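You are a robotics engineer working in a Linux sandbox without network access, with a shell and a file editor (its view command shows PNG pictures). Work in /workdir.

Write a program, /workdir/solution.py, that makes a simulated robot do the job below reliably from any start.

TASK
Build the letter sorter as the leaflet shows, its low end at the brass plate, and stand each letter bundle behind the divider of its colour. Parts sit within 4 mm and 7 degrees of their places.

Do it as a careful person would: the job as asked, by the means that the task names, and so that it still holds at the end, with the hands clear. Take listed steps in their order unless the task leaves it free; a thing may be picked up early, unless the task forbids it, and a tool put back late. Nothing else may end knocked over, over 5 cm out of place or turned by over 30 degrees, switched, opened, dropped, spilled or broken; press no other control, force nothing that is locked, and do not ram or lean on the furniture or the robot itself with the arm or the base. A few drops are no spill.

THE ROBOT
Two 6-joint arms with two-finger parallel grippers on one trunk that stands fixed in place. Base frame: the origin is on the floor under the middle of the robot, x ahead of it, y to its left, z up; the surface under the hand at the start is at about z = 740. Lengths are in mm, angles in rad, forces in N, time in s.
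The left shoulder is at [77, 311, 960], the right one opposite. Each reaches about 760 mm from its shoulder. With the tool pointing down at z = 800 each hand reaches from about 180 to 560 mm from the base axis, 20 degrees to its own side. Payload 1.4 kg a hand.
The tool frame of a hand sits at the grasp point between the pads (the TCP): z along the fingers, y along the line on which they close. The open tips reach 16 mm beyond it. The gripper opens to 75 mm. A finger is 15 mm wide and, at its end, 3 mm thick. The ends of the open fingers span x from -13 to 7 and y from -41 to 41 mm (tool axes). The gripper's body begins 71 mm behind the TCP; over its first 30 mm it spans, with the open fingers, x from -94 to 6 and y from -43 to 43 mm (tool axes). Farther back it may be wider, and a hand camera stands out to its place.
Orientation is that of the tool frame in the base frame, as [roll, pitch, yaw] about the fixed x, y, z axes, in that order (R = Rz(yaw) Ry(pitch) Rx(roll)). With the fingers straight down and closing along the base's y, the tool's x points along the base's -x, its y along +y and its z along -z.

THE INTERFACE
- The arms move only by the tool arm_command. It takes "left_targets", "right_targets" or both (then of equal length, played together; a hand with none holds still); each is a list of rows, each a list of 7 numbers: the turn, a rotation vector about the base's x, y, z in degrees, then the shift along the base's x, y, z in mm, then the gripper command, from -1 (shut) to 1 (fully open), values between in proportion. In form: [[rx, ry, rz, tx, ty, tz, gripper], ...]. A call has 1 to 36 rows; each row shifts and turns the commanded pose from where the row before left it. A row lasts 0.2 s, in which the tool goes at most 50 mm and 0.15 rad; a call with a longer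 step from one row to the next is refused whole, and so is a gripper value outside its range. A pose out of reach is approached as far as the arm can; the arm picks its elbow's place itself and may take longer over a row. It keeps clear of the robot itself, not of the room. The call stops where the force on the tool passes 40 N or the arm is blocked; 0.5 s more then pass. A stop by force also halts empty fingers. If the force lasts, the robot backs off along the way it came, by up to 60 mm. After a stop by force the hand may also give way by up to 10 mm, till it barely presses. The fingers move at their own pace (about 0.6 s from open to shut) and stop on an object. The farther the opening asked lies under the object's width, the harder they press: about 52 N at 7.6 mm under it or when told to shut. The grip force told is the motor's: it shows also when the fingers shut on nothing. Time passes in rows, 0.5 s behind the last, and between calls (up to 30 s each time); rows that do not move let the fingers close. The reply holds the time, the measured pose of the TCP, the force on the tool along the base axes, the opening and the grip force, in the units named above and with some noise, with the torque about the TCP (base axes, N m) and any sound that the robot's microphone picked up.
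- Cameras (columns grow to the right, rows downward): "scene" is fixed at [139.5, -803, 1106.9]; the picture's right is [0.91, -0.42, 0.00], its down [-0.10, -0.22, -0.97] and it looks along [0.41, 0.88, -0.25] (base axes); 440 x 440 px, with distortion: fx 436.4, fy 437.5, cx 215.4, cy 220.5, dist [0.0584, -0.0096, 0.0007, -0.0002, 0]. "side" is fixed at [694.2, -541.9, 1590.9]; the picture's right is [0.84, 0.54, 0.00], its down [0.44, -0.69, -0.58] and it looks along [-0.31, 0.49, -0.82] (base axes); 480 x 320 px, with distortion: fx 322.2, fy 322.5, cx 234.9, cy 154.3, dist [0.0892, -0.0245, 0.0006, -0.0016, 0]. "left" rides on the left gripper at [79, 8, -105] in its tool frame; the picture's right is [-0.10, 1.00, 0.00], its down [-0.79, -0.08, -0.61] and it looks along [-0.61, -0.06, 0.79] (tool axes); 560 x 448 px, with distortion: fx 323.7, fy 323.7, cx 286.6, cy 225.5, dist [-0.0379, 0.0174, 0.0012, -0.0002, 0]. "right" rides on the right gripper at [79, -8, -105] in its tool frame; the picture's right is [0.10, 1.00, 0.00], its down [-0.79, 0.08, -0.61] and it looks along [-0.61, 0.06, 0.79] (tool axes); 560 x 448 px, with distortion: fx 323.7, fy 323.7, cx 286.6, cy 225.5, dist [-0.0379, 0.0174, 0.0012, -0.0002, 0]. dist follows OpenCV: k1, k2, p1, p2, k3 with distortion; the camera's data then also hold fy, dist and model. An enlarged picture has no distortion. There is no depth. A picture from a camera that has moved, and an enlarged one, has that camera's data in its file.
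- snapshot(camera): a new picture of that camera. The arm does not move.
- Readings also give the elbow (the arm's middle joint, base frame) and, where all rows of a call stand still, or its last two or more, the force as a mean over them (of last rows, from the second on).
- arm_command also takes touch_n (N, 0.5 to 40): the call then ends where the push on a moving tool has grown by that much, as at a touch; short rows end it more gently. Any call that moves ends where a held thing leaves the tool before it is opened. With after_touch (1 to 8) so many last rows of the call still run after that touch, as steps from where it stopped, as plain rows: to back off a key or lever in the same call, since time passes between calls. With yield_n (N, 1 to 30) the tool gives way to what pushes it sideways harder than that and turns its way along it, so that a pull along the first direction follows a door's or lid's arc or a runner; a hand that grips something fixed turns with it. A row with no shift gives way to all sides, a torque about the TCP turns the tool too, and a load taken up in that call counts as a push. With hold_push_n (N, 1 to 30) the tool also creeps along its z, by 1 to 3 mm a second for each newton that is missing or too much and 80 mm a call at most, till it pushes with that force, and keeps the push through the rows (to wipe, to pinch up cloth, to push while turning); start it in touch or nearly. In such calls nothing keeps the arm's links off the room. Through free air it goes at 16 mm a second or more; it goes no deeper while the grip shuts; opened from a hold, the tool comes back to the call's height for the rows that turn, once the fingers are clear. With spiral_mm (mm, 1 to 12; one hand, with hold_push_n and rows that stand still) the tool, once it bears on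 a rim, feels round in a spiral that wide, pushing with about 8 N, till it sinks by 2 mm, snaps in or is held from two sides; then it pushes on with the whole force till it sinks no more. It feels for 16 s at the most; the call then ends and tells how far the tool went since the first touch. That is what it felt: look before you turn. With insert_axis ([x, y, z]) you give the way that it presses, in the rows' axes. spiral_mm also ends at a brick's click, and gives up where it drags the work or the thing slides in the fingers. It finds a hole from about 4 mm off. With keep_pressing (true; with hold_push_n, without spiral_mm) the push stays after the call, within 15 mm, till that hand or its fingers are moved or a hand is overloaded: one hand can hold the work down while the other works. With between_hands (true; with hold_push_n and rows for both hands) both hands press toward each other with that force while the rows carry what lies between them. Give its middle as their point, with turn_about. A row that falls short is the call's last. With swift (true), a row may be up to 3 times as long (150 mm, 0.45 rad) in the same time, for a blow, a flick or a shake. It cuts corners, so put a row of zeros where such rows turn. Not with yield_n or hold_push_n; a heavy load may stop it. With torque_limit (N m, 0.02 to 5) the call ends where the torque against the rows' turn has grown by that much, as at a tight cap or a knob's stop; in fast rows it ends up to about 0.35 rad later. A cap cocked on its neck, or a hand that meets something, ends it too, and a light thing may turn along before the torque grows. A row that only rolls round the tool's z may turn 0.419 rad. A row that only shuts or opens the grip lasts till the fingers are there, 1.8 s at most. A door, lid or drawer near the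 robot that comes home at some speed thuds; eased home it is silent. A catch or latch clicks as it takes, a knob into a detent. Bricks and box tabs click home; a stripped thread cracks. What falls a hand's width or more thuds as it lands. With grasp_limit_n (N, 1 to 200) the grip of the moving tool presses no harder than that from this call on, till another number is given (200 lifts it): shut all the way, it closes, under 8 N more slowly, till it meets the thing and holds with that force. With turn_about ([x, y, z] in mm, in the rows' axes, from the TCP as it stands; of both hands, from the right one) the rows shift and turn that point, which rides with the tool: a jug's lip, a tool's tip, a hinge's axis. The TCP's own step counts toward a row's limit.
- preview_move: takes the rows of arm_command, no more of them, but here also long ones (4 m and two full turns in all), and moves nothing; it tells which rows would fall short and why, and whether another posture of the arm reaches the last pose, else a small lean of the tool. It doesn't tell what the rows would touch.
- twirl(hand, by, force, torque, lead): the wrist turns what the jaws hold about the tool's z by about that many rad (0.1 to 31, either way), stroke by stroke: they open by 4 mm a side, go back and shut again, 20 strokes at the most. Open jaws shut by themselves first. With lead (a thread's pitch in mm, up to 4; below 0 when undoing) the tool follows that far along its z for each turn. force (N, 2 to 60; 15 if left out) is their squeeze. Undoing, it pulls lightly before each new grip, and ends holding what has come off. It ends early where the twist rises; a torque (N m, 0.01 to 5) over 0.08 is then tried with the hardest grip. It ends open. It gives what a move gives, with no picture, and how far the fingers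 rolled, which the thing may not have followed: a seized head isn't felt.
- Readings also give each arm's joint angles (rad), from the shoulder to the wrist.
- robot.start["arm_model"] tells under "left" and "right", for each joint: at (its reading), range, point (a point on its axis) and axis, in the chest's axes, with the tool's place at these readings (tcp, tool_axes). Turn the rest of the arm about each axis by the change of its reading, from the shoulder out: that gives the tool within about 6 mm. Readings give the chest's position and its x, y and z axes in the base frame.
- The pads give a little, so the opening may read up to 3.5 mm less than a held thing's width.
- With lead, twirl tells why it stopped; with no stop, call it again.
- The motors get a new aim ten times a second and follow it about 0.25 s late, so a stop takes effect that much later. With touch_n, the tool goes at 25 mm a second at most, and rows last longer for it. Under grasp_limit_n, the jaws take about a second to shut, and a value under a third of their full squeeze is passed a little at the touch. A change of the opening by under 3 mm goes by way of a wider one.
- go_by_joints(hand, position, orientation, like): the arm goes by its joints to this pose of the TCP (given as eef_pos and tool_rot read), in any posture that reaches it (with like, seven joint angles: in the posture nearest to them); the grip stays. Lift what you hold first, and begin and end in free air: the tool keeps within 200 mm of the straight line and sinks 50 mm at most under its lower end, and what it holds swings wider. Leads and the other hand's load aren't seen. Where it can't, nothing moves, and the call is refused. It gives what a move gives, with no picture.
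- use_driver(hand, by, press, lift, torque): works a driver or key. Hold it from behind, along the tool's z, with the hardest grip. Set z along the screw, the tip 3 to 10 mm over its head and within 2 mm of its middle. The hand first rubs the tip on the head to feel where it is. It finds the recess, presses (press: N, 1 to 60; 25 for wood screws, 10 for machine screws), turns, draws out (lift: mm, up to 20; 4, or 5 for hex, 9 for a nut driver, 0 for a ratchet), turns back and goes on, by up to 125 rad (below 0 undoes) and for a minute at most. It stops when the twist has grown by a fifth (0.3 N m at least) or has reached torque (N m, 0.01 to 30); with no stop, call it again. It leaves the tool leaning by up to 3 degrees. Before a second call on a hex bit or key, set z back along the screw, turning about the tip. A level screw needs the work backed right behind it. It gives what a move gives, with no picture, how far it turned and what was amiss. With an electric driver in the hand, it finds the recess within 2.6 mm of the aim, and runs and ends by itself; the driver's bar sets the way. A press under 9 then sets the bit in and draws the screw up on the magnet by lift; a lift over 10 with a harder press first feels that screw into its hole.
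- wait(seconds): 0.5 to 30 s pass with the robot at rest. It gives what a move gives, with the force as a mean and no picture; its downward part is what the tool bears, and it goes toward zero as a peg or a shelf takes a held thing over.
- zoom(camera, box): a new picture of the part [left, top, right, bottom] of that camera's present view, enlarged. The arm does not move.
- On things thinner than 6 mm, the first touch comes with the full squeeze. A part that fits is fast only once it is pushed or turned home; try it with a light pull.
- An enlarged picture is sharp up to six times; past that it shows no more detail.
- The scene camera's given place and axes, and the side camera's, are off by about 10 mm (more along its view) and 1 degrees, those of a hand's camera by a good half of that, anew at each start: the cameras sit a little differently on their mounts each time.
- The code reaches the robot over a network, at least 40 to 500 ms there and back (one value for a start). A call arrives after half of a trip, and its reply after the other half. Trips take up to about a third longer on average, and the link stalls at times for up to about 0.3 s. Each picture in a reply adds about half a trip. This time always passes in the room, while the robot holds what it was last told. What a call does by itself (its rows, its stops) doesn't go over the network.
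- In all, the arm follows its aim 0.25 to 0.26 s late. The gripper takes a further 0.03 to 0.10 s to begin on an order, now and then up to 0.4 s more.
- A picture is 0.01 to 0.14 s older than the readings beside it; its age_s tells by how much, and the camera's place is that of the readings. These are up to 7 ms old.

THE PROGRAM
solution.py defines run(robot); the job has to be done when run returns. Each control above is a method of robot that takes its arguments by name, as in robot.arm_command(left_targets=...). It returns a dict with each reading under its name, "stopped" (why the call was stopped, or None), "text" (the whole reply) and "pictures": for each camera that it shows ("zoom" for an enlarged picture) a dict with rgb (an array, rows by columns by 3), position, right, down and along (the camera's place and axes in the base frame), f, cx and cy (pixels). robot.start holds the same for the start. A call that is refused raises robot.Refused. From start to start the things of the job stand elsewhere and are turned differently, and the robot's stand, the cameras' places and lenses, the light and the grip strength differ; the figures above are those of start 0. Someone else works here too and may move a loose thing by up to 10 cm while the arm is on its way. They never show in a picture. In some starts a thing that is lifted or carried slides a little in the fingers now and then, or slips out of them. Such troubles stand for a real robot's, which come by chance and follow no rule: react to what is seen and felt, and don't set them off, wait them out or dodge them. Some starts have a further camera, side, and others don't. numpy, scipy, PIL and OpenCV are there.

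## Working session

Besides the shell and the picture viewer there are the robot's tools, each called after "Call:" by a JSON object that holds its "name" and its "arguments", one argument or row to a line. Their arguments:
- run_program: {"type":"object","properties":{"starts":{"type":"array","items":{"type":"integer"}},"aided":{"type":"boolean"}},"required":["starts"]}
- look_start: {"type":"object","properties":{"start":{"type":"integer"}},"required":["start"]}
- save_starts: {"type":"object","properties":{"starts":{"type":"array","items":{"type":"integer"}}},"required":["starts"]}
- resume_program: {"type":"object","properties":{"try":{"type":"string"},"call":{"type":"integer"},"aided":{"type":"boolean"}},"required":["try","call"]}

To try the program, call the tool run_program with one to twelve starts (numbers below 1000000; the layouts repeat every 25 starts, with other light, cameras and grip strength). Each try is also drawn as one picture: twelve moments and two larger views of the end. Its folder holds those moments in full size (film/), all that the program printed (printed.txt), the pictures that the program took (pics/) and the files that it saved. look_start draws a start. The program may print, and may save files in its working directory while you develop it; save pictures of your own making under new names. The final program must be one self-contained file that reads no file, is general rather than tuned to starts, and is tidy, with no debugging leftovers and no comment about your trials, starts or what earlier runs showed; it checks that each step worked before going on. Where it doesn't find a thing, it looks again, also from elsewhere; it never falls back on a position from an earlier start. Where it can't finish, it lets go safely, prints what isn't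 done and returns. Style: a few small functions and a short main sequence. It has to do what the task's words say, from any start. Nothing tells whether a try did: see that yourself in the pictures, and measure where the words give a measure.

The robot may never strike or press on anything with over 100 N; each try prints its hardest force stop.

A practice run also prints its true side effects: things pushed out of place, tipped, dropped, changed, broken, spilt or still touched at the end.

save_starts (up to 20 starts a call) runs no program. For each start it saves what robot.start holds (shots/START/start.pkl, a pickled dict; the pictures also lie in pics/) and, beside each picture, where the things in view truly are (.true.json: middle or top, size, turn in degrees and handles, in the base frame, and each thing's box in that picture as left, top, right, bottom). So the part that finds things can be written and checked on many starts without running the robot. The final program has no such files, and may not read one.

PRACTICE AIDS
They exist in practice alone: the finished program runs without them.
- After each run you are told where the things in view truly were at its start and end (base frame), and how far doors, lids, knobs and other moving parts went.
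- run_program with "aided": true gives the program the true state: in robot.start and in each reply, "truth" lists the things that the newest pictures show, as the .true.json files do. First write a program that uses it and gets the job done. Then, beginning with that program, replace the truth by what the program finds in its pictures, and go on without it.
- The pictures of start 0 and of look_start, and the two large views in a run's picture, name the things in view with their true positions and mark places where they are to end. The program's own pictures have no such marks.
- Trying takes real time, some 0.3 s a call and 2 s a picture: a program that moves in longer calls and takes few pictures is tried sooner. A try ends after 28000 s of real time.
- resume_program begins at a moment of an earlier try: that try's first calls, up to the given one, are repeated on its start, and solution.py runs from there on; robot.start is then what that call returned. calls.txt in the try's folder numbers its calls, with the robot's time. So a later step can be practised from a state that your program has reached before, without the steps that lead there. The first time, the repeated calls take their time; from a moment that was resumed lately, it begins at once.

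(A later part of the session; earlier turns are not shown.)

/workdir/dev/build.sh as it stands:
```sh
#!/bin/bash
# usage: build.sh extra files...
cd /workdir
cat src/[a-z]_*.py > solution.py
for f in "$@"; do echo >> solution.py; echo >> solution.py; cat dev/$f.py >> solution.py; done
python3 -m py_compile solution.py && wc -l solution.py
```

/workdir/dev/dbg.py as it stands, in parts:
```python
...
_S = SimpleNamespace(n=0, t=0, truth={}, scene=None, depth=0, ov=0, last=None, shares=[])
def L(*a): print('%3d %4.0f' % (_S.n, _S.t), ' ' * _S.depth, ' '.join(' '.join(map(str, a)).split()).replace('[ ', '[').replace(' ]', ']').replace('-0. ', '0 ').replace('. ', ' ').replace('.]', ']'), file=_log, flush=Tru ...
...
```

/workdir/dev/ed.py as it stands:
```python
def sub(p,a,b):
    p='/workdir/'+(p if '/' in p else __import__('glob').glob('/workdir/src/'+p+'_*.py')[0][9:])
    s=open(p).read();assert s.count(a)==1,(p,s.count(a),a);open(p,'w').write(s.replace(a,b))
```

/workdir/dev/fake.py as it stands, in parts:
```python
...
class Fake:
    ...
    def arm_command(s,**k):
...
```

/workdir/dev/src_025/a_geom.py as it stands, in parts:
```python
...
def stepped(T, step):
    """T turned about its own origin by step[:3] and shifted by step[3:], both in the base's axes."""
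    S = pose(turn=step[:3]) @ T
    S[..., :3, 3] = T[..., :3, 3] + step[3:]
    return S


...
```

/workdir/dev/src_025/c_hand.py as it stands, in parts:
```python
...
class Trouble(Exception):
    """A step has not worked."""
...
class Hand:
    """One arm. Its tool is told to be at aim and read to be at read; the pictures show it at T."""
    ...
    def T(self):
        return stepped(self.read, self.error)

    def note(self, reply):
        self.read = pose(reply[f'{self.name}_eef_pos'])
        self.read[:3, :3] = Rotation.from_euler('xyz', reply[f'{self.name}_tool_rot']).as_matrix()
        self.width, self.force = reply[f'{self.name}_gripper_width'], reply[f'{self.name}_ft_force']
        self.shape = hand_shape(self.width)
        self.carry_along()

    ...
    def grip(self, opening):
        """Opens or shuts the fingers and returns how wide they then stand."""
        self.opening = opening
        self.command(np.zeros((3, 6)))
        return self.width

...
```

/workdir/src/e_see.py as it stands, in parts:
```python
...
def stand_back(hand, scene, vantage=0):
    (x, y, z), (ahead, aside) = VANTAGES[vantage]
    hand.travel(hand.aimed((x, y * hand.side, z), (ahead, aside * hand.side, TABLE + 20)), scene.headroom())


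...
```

```bash
cd /workdir; sed -i 's/stand_back(\(.*\), scene, 2)/stand_back(\1, scene)/' src/*.py; python3 - <<'E'
import sys; sys.path.insert(0,'dev')
from ed import sub
sub('e','def stand_back(hand, scene, vantage=0):\n','def stand_back(hand, scene, vantage=-1):\n    """Takes the hand up to a vantage; the last one is the farthest out of the way."""\n')
sub('e','''    for hand in scene.hands:
        stand_back(hand, scene)
        hand.error''','''    for hand in sorted(scene.hands, key=lambda hand: hand.side * hand.T[1, 3]):
        stand_back(hand, scene)
        hand.error''')
E
grep -n 'stand_back' src/*.py; cat > dev/drops2.py <<'E'
# ---- practice drops at a random row of the carry
_D = SimpleNamespace(done=set(), rng=None, which=None)
_command0 = Hand.command
def _command(hand, steps):
    sc = _S.scene
    if hand.part and not hand.part.fallen and len(steps) > 11 and hand.opening == 0:
        if _D.rng is None:
            _D.rng = np.random.default_rng(int(abs(sc.plinth.T[0, 3] * 1e4)))
            _D.which = [int(_D.rng.integers(0, 5))] * 1 + [2 + int(_D.rng.integers(0, 5)), 7 + int(_D.rng.integers(0, 4)), 7 + int(_D.rng.integers(0, 4))]
            _D.which = _D.which[int(_D.which[0] > 1):]
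        i = sc.parts.index(hand.part)
        if i in _D.which and i not in _D.done:
            _D.done.add(i); k = int(_D.rng.integers(4, len(steps) - 1)); steps = list(steps)
            op = [0] * k + [hand.width + 10] * 2
            rows = [[*map(float, s), o / 37.5 - 1] for s, o in zip(steps, op)]
            hand.note(hand.robot.arm_command(**{hand.name + '_targets': rows}))
            for s in steps[:k + 2]: hand.aim = stepped(hand.aim, s)
            hand.grip(0); print('PRACTICE DROP', _S.n, hand.part.name, 'row', k, 'of', len(steps)); L('PRACTICE DROP', hand.part.name)
            raise Trouble('dropped')
    return _command0(hand, steps)
Hand.command = _command
E
dev/build.sh dbg drops2
```

```text
src/e_see.py:128:def stand_back(hand, scene, vantage=-1):
src/e_see.py:137:        stand_back(hand, scene, vantage)
src/e_see.py:145:        stand_back(hand, scene)
src/e_see.py:201:        stand_back(hand, scene)
src/e_see.py:213:        if not any(stand_back(hand, scene, vantage) or calibrate(hand) for vantage in range(len(VANTAGES))):
src/g_handle.py:24:        stand_back(other, scene)
src/g_handle.py:172:    stand_back(scene.other(hand), scene)
src/h_fetch.py:102:    stand_back(scene.other(hand), scene)
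src/h_fetch.py:202:    stand_back(scene.other(hand), scene)
src/h_fetch.py:262:    stand_back(taker, scene)
src/h_fetch.py:268:    stand_back(giver, scene)
src/h_fetch.py:279:            stand_back(scene.other(hand), scene)
src/i_job.py:76:        stand_back(scene.other(hand), scene)
src/i_job.py:99:            stand_back(hand, scene)
1846 solution.py
```

Call:
{"name": "run_program", "arguments": {
  "starts": [103,107,109,110,118,119,121,124],
  "aided": true
}}

```text
start 103: the program ran to its end; ended at 298 s after 123 calls; force stops 0; side effects: none; picture: runs/029_start103/film.png
truly, at the start (base frame, mm): sorter plinth middle [468.0, -5.0, 752.0], turned -178.0 degrees; stepped rail middle [567.0, 322.0, 797.0], turned -67.0 degrees; stepped rail middle [601.0, 336.0, 797.0], turned -67.0 degrees; green divider middle [499.0, 293.0, 794.0], turned -67.0 degrees; yellow divider middle [397.0, 249.0, 794.0], turned -67.0 degrees; red divider middle [533.0, 307.0, 794.0], turned -67.0 degrees; blue divider middle [431.0, 264.0, 794.0], turned -67.0 degrees; black divider middle [465.0, 278.0, 794.0], turned -67.0 degrees; green letter bundle middle [536.0, -259.0, 793.0], turned -83.0 degrees; yellow letter bundle middle [421.0, -274.0, 793.0], turned -83.0 degrees; red letter bundle middle [594.0, -251.0, 793.0], turned -83.0 degrees; blue letter bundle middle [479.0, -266.0, 793.0], turned -83.0 degrees; letter holder middle [507.0, -262.0, 753.0], turned -83.0 degrees; board holder middle [499.0, 293.0, 751.0], turned -67.0 degrees
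truly, at the end (base frame, mm): sorter plinth middle [377.0, -5.0, 752.0], turned -177.0 degrees; stepped rail middle [327.0, -7.0, 799.0], turned -87.0 degrees; stepped rail middle [427.0, -3.0, 799.0], turned -87.0 degrees; green divider middle [470.0, 289.0, 794.0], turned -67.0 degrees; yellow divider middle [363.0, 249.0, 794.0], turned -67.0 degrees; red divider middle [501.0, 301.0, 794.0], turned -67.0 degrees; blue divider middle [398.0, 259.0, 794.0], turned -67.0 degrees; black divider middle [438.0, 276.0, 794.0], turned -67.0 degrees; green letter bundle middle [536.0, -259.0, 793.0], turned -83.0 degrees; yellow letter bundle middle [421.0, -274.0, 793.0], turned -83.0 degrees; red letter bundle middle [594.0, -251.0, 793.0], turned -83.0 degrees; blue letter bundle middle [479.0, -266.0, 793.0], turned -83.0 degrees; board holder middle [469.0, 289.0, 751.0], turned -67.0 degrees; letter holder middle [507.0, -262.0, 753.0], turned -83.0 degrees
PRACTICE DROP 113 black divider row 5 of 33
Trouble: dropped.
Trouble: there is no room to grip the red divider.
Trouble: there is no room to grip the red divider.
Trouble: there is no room to grip the red divider.
Trouble: there is no room to grip the red divider.
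Trouble: there is no room to grip the red divider.
Trouble: there is no room to grip the red divider.
Trouble: there is no room to grip the red divider.
Trouble: there is no room to grip the red divider.
Trouble: there is no room to grip the red divider.
Trouble: there is no room to grip the red divider.
Trouble: there is no room to grip the red divider.
Giving up: there is no room to grip the red divider.
Not in place: black divider, blue divider, red divider, green divider, yellow divider, red bundle, blue bundle, green bundle, yellow bundle.
calls 123 t 297.7 cpu 127

start 107: the program ran to its end; ended at 1255 s after 447 calls; force stops 0; side effects: ls letters0 on the floor; picture: runs/029_start107/film.png
truly, at the start (base frame, mm): sorter plinth middle [504.0, -29.0, 752.0], turned -95.0 degrees; stepped rail middle [526.0, 211.0, 797.0], turned -88.0 degrees; stepped rail middle [563.0, 212.0, 797.0], turned -88.0 degrees; green divider middle [452.0, 209.0, 794.0], turned -88.0 degrees; yellow divider middle [341.0, 206.0, 794.0], turned -88.0 degrees; red divider middle [489.0, 210.0, 794.0], turned -88.0 degrees; blue divider middle [378.0, 207.0, 794.0], turned -88.0 degrees; black divider middle [415.0, 208.0, 794.0], turned -88.0 degrees; green letter bundle middle [568.0, -279.0, 793.0], turned -104.0 degrees; yellow letter bundle middle [455.0, -252.0, 793.0], turned -104.0 degrees; red letter bundle middle [624.0, -293.0, 793.0], turned -104.0 degrees; blue letter bundle middle [512.0, -265.0, 793.0], turned -104.0 degrees; letter holder middle [540.0, -272.0, 753.0], turned -104.0 degrees; board holder middle [452.0, 209.0, 751.0], turned -88.0 degrees
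truly, at the end (base frame, mm): sorter plinth middle [403.0, -21.0, 752.0], turned -97.0 degrees; stepped rail middle [397.0, -71.0, 799.0], turned -7.0 degrees; stepped rail middle [409.0, 28.0, 799.0], turned -7.0 degrees; green divider middle [324.0, -12.0, 812.0], turned -97.0 degrees; yellow divider middle [363.0, -16.0, 826.0], turned -97.0 degrees; red divider middle [403.0, -21.0, 840.0], turned -97.0 degrees; blue divider middle [443.0, -27.0, 854.0], turned -97.0 degrees; black divider middle [482.0, -32.0, 868.0], turned -97.0 degrees; green letter bundle middle [157.0, -292.0, 11.0], turned -121.0 degrees; yellow letter bundle middle [408.0, -251.0, 793.0], turned -104.0 degrees; red letter bundle middle [424.0, -25.0, 879.0], turned -98.0 degrees; blue letter bundle middle [463.0, -28.0, 893.0], turned -97.0 degrees; board holder middle [452.0, 209.0, 751.0], turned -88.0 degrees; letter holder middle [493.0, -270.0, 753.0], turned -104.0 degrees
Trouble: the first rail has not gone in.
PRACTICE DROP 139 blue divider row 20 of 22
Trouble: dropped.
PRACTICE DROP 357 green bundle row 19 of 26
Trouble: dropped.
Trouble: the green bundle cannot be found.
Trouble: the green bundle cannot be found.
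Trouble: the green bundle cannot be found.
Trouble: the green bundle cannot be found.
Trouble: the green bundle cannot be found.
Trouble: the green bundle cannot be found.
Trouble: the green bundle cannot be found.
Trouble: the green bundle cannot be found.
Trouble: the green bundle cannot be found.
Trouble: the green bundle cannot be found.
Trouble: the green bundle cannot be found.
Giving up: the green bundle cannot be found.
Not in place: green bundle, yellow bundle.
calls 447 t 1255.2 cpu 479

start 109: the program ran to its end; ended at 1138 s after 462 calls; force stops 0; side effects: none; picture: runs/029_start109/film.png
truly, at the start (base frame, mm): sorter plinth middle [435.0, -90.0, 752.0], turned -98.0 degrees; stepped rail middle [507.0, 161.0, 797.0], turned -107.0 degrees; stepped rail middle [542.0, 150.0, 797.0], turned -107.0 degrees; green divider middle [436.0, 182.0, 794.0], turned -107.0 degrees; yellow divider middle [330.0, 215.0, 794.0], turned -107.0 degrees; red divider middle [471.0, 172.0, 794.0], turned -107.0 degrees; blue divider middle [365.0, 204.0, 794.0], turned -107.0 degrees; black divider middle [401.0, 193.0, 794.0], turned -107.0 degrees; green letter bundle middle [434.0, -332.0, 793.0], turned -98.0 degrees; yellow letter bundle middle [319.0, -316.0, 793.0], turned -98.0 degrees; red letter bundle middle [491.0, -340.0, 793.0], turned -98.0 degrees; blue letter bundle middle [376.0, -324.0, 793.0], turned -98.0 degrees; letter holder middle [405.0, -328.0, 753.0], turned -98.0 degrees; board holder middle [436.0, 182.0, 751.0], turned -107.0 degrees
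truly, at the end (base frame, mm): 
PRACTICE DROP 189 red divider row 13 of 22
Trouble: dropped.
Trouble: the left arm has come to the end of its reach.
Trouble: the left arm has come to the end of its reach.
PRACTICE DROP 322 blue bundle row 21 of 24
Trouble: dropped.
Trouble: the grip on the blue bundle has failed.
Trouble: the grip on the blue bundle has failed.
Trouble: the right arm has come to the end of its reach.
Trouble: the right arm has come to the end of its reach.
Trouble: the right arm has come to the end of its reach.
Trouble: the right arm has come to the end of its reach.
Trouble: the right arm has come to the end of its reach.
Trouble: the right arm has come to the end of its reach.
Trouble: the right arm has come to the end of its reach.
Trouble: the right arm has come to the end of its reach.
Trouble: the right arm has come to the end of its reach.
Giving up: the right arm has come to the end of its reach.
Not in place: blue bundle, green bundle, yellow bundle.
calls 462 t 1137.9 cpu 372

start 110: the program ran to its end; ended at 1296 s after 427 calls; force stops 0; side effects: none; picture: runs/029_start110/film.png
truly, at the start (base frame, mm): sorter plinth middle [451.0, 5.0, 752.0], turned -113.0 degrees; stepped rail middle [488.0, 264.0, 797.0], turned -106.0 degrees; stepped rail middle [524.0, 254.0, 797.0], turned -106.0 degrees; green divider middle [417.0, 285.0, 794.0], turned -106.0 degrees; yellow divider middle [311.0, 315.0, 794.0], turned -106.0 degrees; red divider middle [453.0, 275.0, 794.0], turned -106.0 degrees; blue divider middle [346.0, 305.0, 794.0], turned -106.0 degrees; black divider middle [382.0, 295.0, 794.0], turned -106.0 degrees; green letter bundle middle [467.0, -289.0, 793.0], turned -111.0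 degrees; yellow letter bundle middle [359.0, -248.0, 793.0], turned -111.0 degrees; red letter bundle middle [522.0, -309.0, 793.0], turned -111.0 degrees; blue letter bundle middle [413.0, -269.0, 793.0], turned -111.0 degrees; board holder middle [417.0, 285.0, 751.0], turned -106.0 degrees; letter holder middle [440.0, -279.0, 753.0], turned -111.0 degrees
truly, at the end (base frame, mm): sorter plinth middle [353.0, 6.0, 752.0], turned -92.0 degrees; stepped rail middle [352.0, -44.0, 799.0], turned -2.0 degrees; stepped rail middle [356.0, 56.0, 799.0], turned -2.0 degrees; green divider middle [274.0, 9.0, 812.0], turned 88.0 degrees; yellow divider middle [314.0, 7.0, 826.0], turned -93.0 degrees; red divider middle [354.0, 6.0, 840.0], turned -92.0 degrees; blue divider middle [394.0, 5.0, 854.0], turned -92.0 degrees; black divider middle [434.0, 3.0, 868.0], turned -92.0 degrees; green letter bundle middle [473.0, -291.0, 794.0], turned -111.0 degrees; yellow letter bundle middle [359.0, -248.0, 793.0], turned -110.0 degrees; red letter bundle middle [373.0, 5.0, 879.0], turned -92.0 degrees; blue letter bundle middle [457.0, -169.0, 776.0], turned -117.0 degrees; letter holder middle [440.0, -279.0, 753.0], turned -111.0 degrees; board holder middle [417.0, 285.0, 751.0], turned -106.0 degrees
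PRACTICE DROP 185 green divider row 10 of 24
Trouble: dropped.
PRACTICE DROP 337 blue bundle row 17 of 24
Trouble: dropped.
Trouble: the blue bundle lies where it cannot be gripped.
Trouble: the blue bundle lies where it cannot be gripped.
Trouble: the blue bundle lies where it cannot be gripped.
Trouble: the blue bundle lies where it cannot be gripped.
Trouble: the blue bundle lies where it cannot be gripped.
Trouble: the blue bundle lies where it cannot be gripped.
Trouble: the blue bundle lies where it cannot be gripped.
Trouble: the blue bundle lies where it cannot be gripped.
Trouble: the blue bundle lies where it cannot be gripped.
Trouble: the blue bundle lies where it cannot be gripped.
Trouble: the blue bundle lies where it cannot be gripped.
Giving up: the blue bundle lies where it cannot be gripped.
Not in place: blue bundle, green bundle, yellow bundle.
calls 427 t 1296.2 cpu 648

start 118: the program ran to its end; ended at 919 s after 382 calls; force stops 0; side effects: none; picture: runs/029_start118/film.png
truly, at the start (base frame, mm): sorter plinth middle [462.0, -52.0, 752.0], turned -167.0 degrees; stepped rail middle [501.0, 220.0, 797.0], turned -84.0 degrees; stepped rail middle [538.0, 223.0, 797.0], turned -84.0 degrees; green divider middle [427.0, 213.0, 794.0], turned -84.0 degrees; yellow divider middle [317.0, 202.0, 794.0], turned -84.0 degrees; red divider middle [464.0, 216.0, 794.0], turned -84.0 degrees; blue divider middle [354.0, 205.0, 794.0], turned -84.0 degrees; black divider middle [390.0, 209.0, 794.0], turned -84.0 degrees; green letter bundle middle [453.0, -284.0, 793.0], turned -93.0 degrees; yellow letter bundle middle [338.0, -278.0, 793.0], turned -93.0 degrees; red letter bundle middle [511.0, -287.0, 793.0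], turned -93.0 degrees; blue letter bundle middle [396.0, -281.0, 793.0], turned -93.0 degrees; letter holder middle [425.0, -282.0, 753.0], turned -93.0 degrees; board holder middle [427.0, 213.0, 751.0], turned -84.0 degrees; sorter leaflet middle [729.0, -175.0, 873.0], turned -99.0 degrees
truly, at the end (base frame, mm): sorter plinth middle [355.0, -41.0, 752.0], turned -177.0 degrees; stepped rail middle [305.0, -44.0, 799.0], turned -87.0 degrees; stepped rail middle [405.0, -39.0, 799.0], turned -87.0 degrees; green divider middle [288.0, -445.0, 742.0], turned 39.0 degrees; yellow divider middle [314.0, 202.0, 794.0], turned -84.0 degrees; red divider middle [354.0, -42.0, 840.0], turned -177.0 degrees; blue divider middle [357.0, -81.0, 854.0], turned 3.0 degrees; black divider middle [359.0, -122.0, 868.0], turned -177.0 degrees; green letter bundle middle [453.0, -284.0, 793.0], turned -93.0 degrees; yellow letter bundle middle [338.0, -278.0, 793.0], turned -93.0 degrees; red letter bundle middle [511.0, -287.0, 793.0], turned -93.0 degrees; blue letter bundle middle [396.0, -281.0, 793.0], turned -93.0 degrees; board holder middle [427.0, 213.0, 751.0], turned -84.0 degrees; letter holder middle [425.0, -282.0, 753.0], turned -93.0 degrees
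PRACTICE DROP 185 green divider row 20 of 34
Trouble: dropped.
Trouble: the right arm has come to the end of its reach.
Trouble: the right arm has come to the end of its reach.
Trouble: the right arm has come to the end of its reach.
Trouble: the right arm has come to the end of its reach.
Trouble: the right arm has come to the end of its reach.
Trouble: the right arm has come to the end of its reach.
Trouble: the right arm has come to the end of its reach.
Trouble: the right arm has come to the end of its reach.
Trouble: the right arm has come to the end of its reach.
Trouble: the right arm has come to the end of its reach.
Trouble: the right arm has come to the end of its reach.
Giving up: the right arm has come to the end of its reach.
Not in place: green divider, yellow divider, red bundle, blue bundle, green bundle, yellow bundle.
calls 382 t 919.2 cpu 355

start 119: the program ran to its end; ended at 1202 s after 362 calls; force stops 0; side effects: none; picture: runs/029_start119/film.png
truly, at the start (base frame, mm): sorter plinth middle [404.0, -119.0, 752.0], turned -76.0 degrees; stepped rail middle [543.0, 176.0, 797.0], turned -95.0 degrees; stepped rail middle [580.0, 173.0, 797.0], turned -95.0 degrees; green divider middle [469.0, 183.0, 794.0], turned -95.0 degrees; yellow divider middle [358.0, 192.0, 794.0], turned -95.0 degrees; red divider middle [506.0, 179.0, 794.0], turned -95.0 degrees; blue divider middle [395.0, 189.0, 794.0], turned -95.0 degrees; black divider middle [432.0, 186.0, 794.0], turned -95.0 degrees; green letter bundle middle [446.0, -354.0, 793.0], turned -86.0 degrees; yellow letter bundle middle [330.0, -362.0, 793.0], turned -86.0 degrees; red letter bundle middle [504.0, -351.0, 793.0], turned -86.0 degrees; blue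 letter bundle middle [388.0, -358.0, 793.0], turned -86.0 degrees; letter holder middle [417.0, -356.0, 753.0], turned -86.0 degrees; board holder middle [469.0, 183.0, 751.0], turned -95.0 degrees; sorter leaflet middle [718.0, -198.0, 873.0], turned -87.0 degrees
truly, at the end (base frame, mm): sorter plinth middle [351.0, -74.0, 752.0], turned -87.0 degrees; stepped rail middle [354.0, -123.0, 799.0], turned 3.0 degrees; stepped rail middle [348.0, -24.0, 799.0], turned 3.0 degrees; green divider middle [448.0, 183.0, 794.0], turned -96.0 degrees; yellow divider middle [338.0, 192.0, 794.0], turned -96.0 degrees; red divider middle [381.0, 109.0, 765.0], turned -103.0 degrees; blue divider middle [391.0, -71.0, 854.0], turned -87.0 degrees; black divider middle [431.0, -69.0, 868.0], turned -87.0 degrees; green letter bundle middle [446.0, -354.0, 793.0], turned -86.0 degrees; yellow letter bundle middle [330.0, -362.0, 793.0], turned -86.0 degrees; red letter bundle middle [504.0, -351.0, 793.0], turned -86.0 degrees; blue letter bundle middle [388.0, -358.0, 793.0], turned -86.0 degrees; letter holder middle [417.0, -356.0, 753.0], turned -86.0 degrees; board holder middle [449.0, 183.0, 751.0], turned -96.0 degrees
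PRACTICE DROP 184 red divider row 15 of 24
Trouble: dropped.
Trouble: the right arm has come to the end of its reach.
Trouble: the right arm has come to the end of its reach.
Trouble: the right arm has come to the end of its reach.
Trouble: the right arm has come to the end of its reach.
Trouble: the right arm has come to the end of its reach.
Trouble: the right arm has come to the end of its reach.
Trouble: the right arm has come to the end of its reach.
Trouble: the right arm has come to the end of its reach.
Trouble: the right arm has come to the end of its reach.
Trouble: the right arm has come to the end of its reach.
Trouble: the right arm has come to the end of its reach.
Giving up: the right arm has come to the end of its reach.
Not in place: red divider, green divider, yellow divider, red bundle, blue bundle, green bundle, yellow bundle.
calls 362 t 1201.8 cpu 459

start 121: the program ran to its end; ended at 1170 s after 361 calls; force stops 0; side effects: ls divider1 on the floor; picture: runs/029_start121/film.png
truly, at the start (base frame, mm): sorter plinth middle [464.0, -77.0, 752.0], turned 17.0 degrees; stepped rail middle [538.0, 206.0, 797.0], turned -98.0 degrees; stepped rail middle [575.0, 201.0, 797.0], turned -98.0 degrees; green divider middle [465.0, 217.0, 794.0], turned -98.0 degrees; yellow divider middle [355.0, 233.0, 794.0], turned -98.0 degrees; red divider middle [502.0, 212.0, 794.0], turned -98.0 degrees; blue divider middle [392.0, 228.0, 794.0], turned -98.0 degrees; black divider middle [429.0, 222.0, 794.0], turned -98.0 degrees; green letter bundle middle [555.0, -315.0, 793.0], turned -85.0 degrees; yellow letter bundle middle [439.0, -324.0, 793.0], turned -85.0 degrees; red letter bundle middle [613.0, -310.0, 793.0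], turned -85.0 degrees; blue letter bundle middle [497.0, -320.0, 793.0], turned -85.0 degrees; letter holder middle [526.0, -317.0, 753.0], turned -85.0 degrees; board holder middle [465.0, 217.0, 751.0], turned -98.0 degrees
truly, at the end (base frame, mm): sorter plinth middle [406.0, -52.0, 752.0], turned 6.0 degrees; stepped rail middle [456.0, -46.0, 799.0], turned 96.0 degrees; stepped rail middle [357.0, -58.0, 799.0], turned 96.0 degrees; green divider middle [416.0, -131.0, 812.0], turned 6.0 degrees; yellow divider middle [-217.0, 533.0, 2.0], turned 172.0 degrees; red divider middle [407.0, -52.0, 840.0], turned 7.0 degrees; blue divider middle [401.0, -12.0, 854.0], turned 7.0 degrees; black divider middle [398.0, 27.0, 868.0], turned 7.0 degrees; green letter bundle middle [555.0, -315.0, 793.0], turned -85.0 degrees; yellow letter bundle middle [439.0, -324.0, 793.0], turned -85.0 degrees; red letter bundle middle [613.0, -310.0, 793.0], turned -85.0 degrees; blue letter bundle middle [497.0, -320.0, 793.0], turned -85.0 degrees; board holder middle [467.0, 220.0, 751.0], turned -98.0 degrees; letter holder middle [526.0, -317.0, 753.0], turned -85.0 degrees
PRACTICE DROP 271 yellow divider row 15 of 25
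Trouble: dropped.
Trouble: the yellow divider cannot be found.
Trouble: the yellow divider cannot be found.
Trouble: the yellow divider cannot be found.
Trouble: the yellow divider cannot be found.
Trouble: the yellow divider cannot be found.
Trouble: the yellow divider cannot be found.
Trouble: the yellow divider cannot be found.
Trouble: the yellow divider cannot be found.
Trouble: the yellow divider cannot be found.
Trouble: the yellow divider cannot be found.
Trouble: the yellow divider cannot be found.
Giving up: the yellow divider cannot be found.
Not in place: yellow divider, red bundle, blue bundle, green bundle, yellow bundle.
calls 361 t 1170.1 cpu 410

start 124: the program ran to its end; ended at 917 s after 292 calls; force stops 0; side effects: none; picture: runs/029_start124/film.png
truly, at the start (base frame, mm): sorter plinth middle [545.0, -69.0, 752.0], turned -170.0 degrees; stepped rail middle [522.0, 195.0, 797.0], turned -92.0 degrees; stepped rail middle [559.0, 193.0, 797.0], turned -92.0 degrees; green divider middle [448.0, 198.0, 794.0], turned -92.0 degrees; yellow divider middle [338.0, 203.0, 794.0], turned -92.0 degrees; red divider middle [485.0, 197.0, 794.0], turned -92.0 degrees; blue divider middle [375.0, 201.0, 794.0], turned -92.0 degrees; black divider middle [411.0, 200.0, 794.0], turned -92.0 degrees; green letter bundle middle [494.0, -303.0, 793.0], turned -86.0 degrees; yellow letter bundle middle [378.0, -311.0, 793.0], turned -86.0 degrees; red letter bundle middle [552.0, -299.0, 793.0], turned -86.0 degrees; blue letter bundle middle [436.0, -307.0, 793.0], turned -86.0 degrees; board holder middle [448.0, 198.0, 751.0], turned -92.0 degrees; letter holder middle [465.0, -305.0, 753.0], turned -86.0 degrees
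truly, at the end (base frame, mm): sorter plinth middle [388.0, -68.0, 752.0], turned -180.0 degrees; stepped rail middle [338.0, -69.0, 799.0], turned -90.0 degrees; stepped rail middle [438.0, -68.0, 799.0], turned -90.0 degrees; green divider middle [448.0, 198.0, 794.0], turned -92.0 degrees; yellow divider middle [337.0, 203.0, 794.0], turned -92.0 degrees; red divider middle [546.0, -36.0, 755.0], turned -128.0 degrees; blue divider middle [389.0, -109.0, 854.0], turned 0.0 degrees; black divider middle [388.0, -149.0, 868.0], turned 0.0 degrees; green letter bundle middle [494.0, -303.0, 793.0], turned -86.0 degrees; yellow letter bundle middle [378.0, -311.0, 793.0], turned -86.0 degrees; red letter bundle middle [552.0, -299.0, 793.0], turned -86.0 degrees; blue letter bundle middle [436.0, -307.0, 793.0], turned -86.0 degrees; letter holder middle [465.0, -305.0, 753.0], turned -86.0 degrees; board holder middle [448.0, 198.0, 751.0], turned -92.0 degrees
PRACTICE DROP 49 first rail row 4 of 21
Trouble: dropped.
PRACTICE DROP 202 red divider row 23 of 34
Trouble: dropped.
Trouble: the red divider lies where it cannot be gripped.
Trouble: the red divider lies where it cannot be gripped.
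Trouble: the red divider lies where it cannot be gripped.
Trouble: the red divider lies where it cannot be gripped.
Trouble: the red divider lies where it cannot be gripped.
Trouble: the red divider lies where it cannot be gripped.
Trouble: the red divider lies where it cannot be gripped.
Trouble: the red divider lies where it cannot be gripped.
Trouble: the red divider lies where it cannot be gripped.
Trouble: the red divider lies where it cannot be gripped.
Trouble: the red divider lies where it cannot be gripped.
Giving up: the red divider lies where it cannot be gripped.
Not in place: red divider, green divider, yellow divider, red bundle, blue bundle, green bundle, yellow bundle.
calls 292 t 916.8 cpu 473
```

```bash
cd /workdir; ls; ls runs | tail -20; wc -l src/*.py; cat dev/build.sh
```

```text
__pycache__
dev
pics
runs
shots
solution.py
src
start0
027_start57
027_start58
027_start67
027_start69
027_start70
027_start71
027_start72
027_start73
028_start78
028_start82
028_start85
028_start93
029_start103
029_start107
029_start109
029_start110
029_start118
029_start119
029_start121
029_start124
  247 src/a_geom.py
  198 src/b_vision.py
  165 src/c_hand.py
   97 src/d_scene.py
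  220 src/e_see.py
  142 src/f_plan.py
  190 src/g_handle.py
  302 src/h_fetch.py
  114 src/i_job.py
 1675 total
#!/bin/bash
# usage: build.sh extra files...
cd /workdir
cat src/[a-z]_*.py > solution.py
for f in "$@"; do echo >> solution.py; echo >> solution.py; cat dev/$f.py >> solution.py; done
python3 -m py_compile solution.py && wc -l solution.py
```

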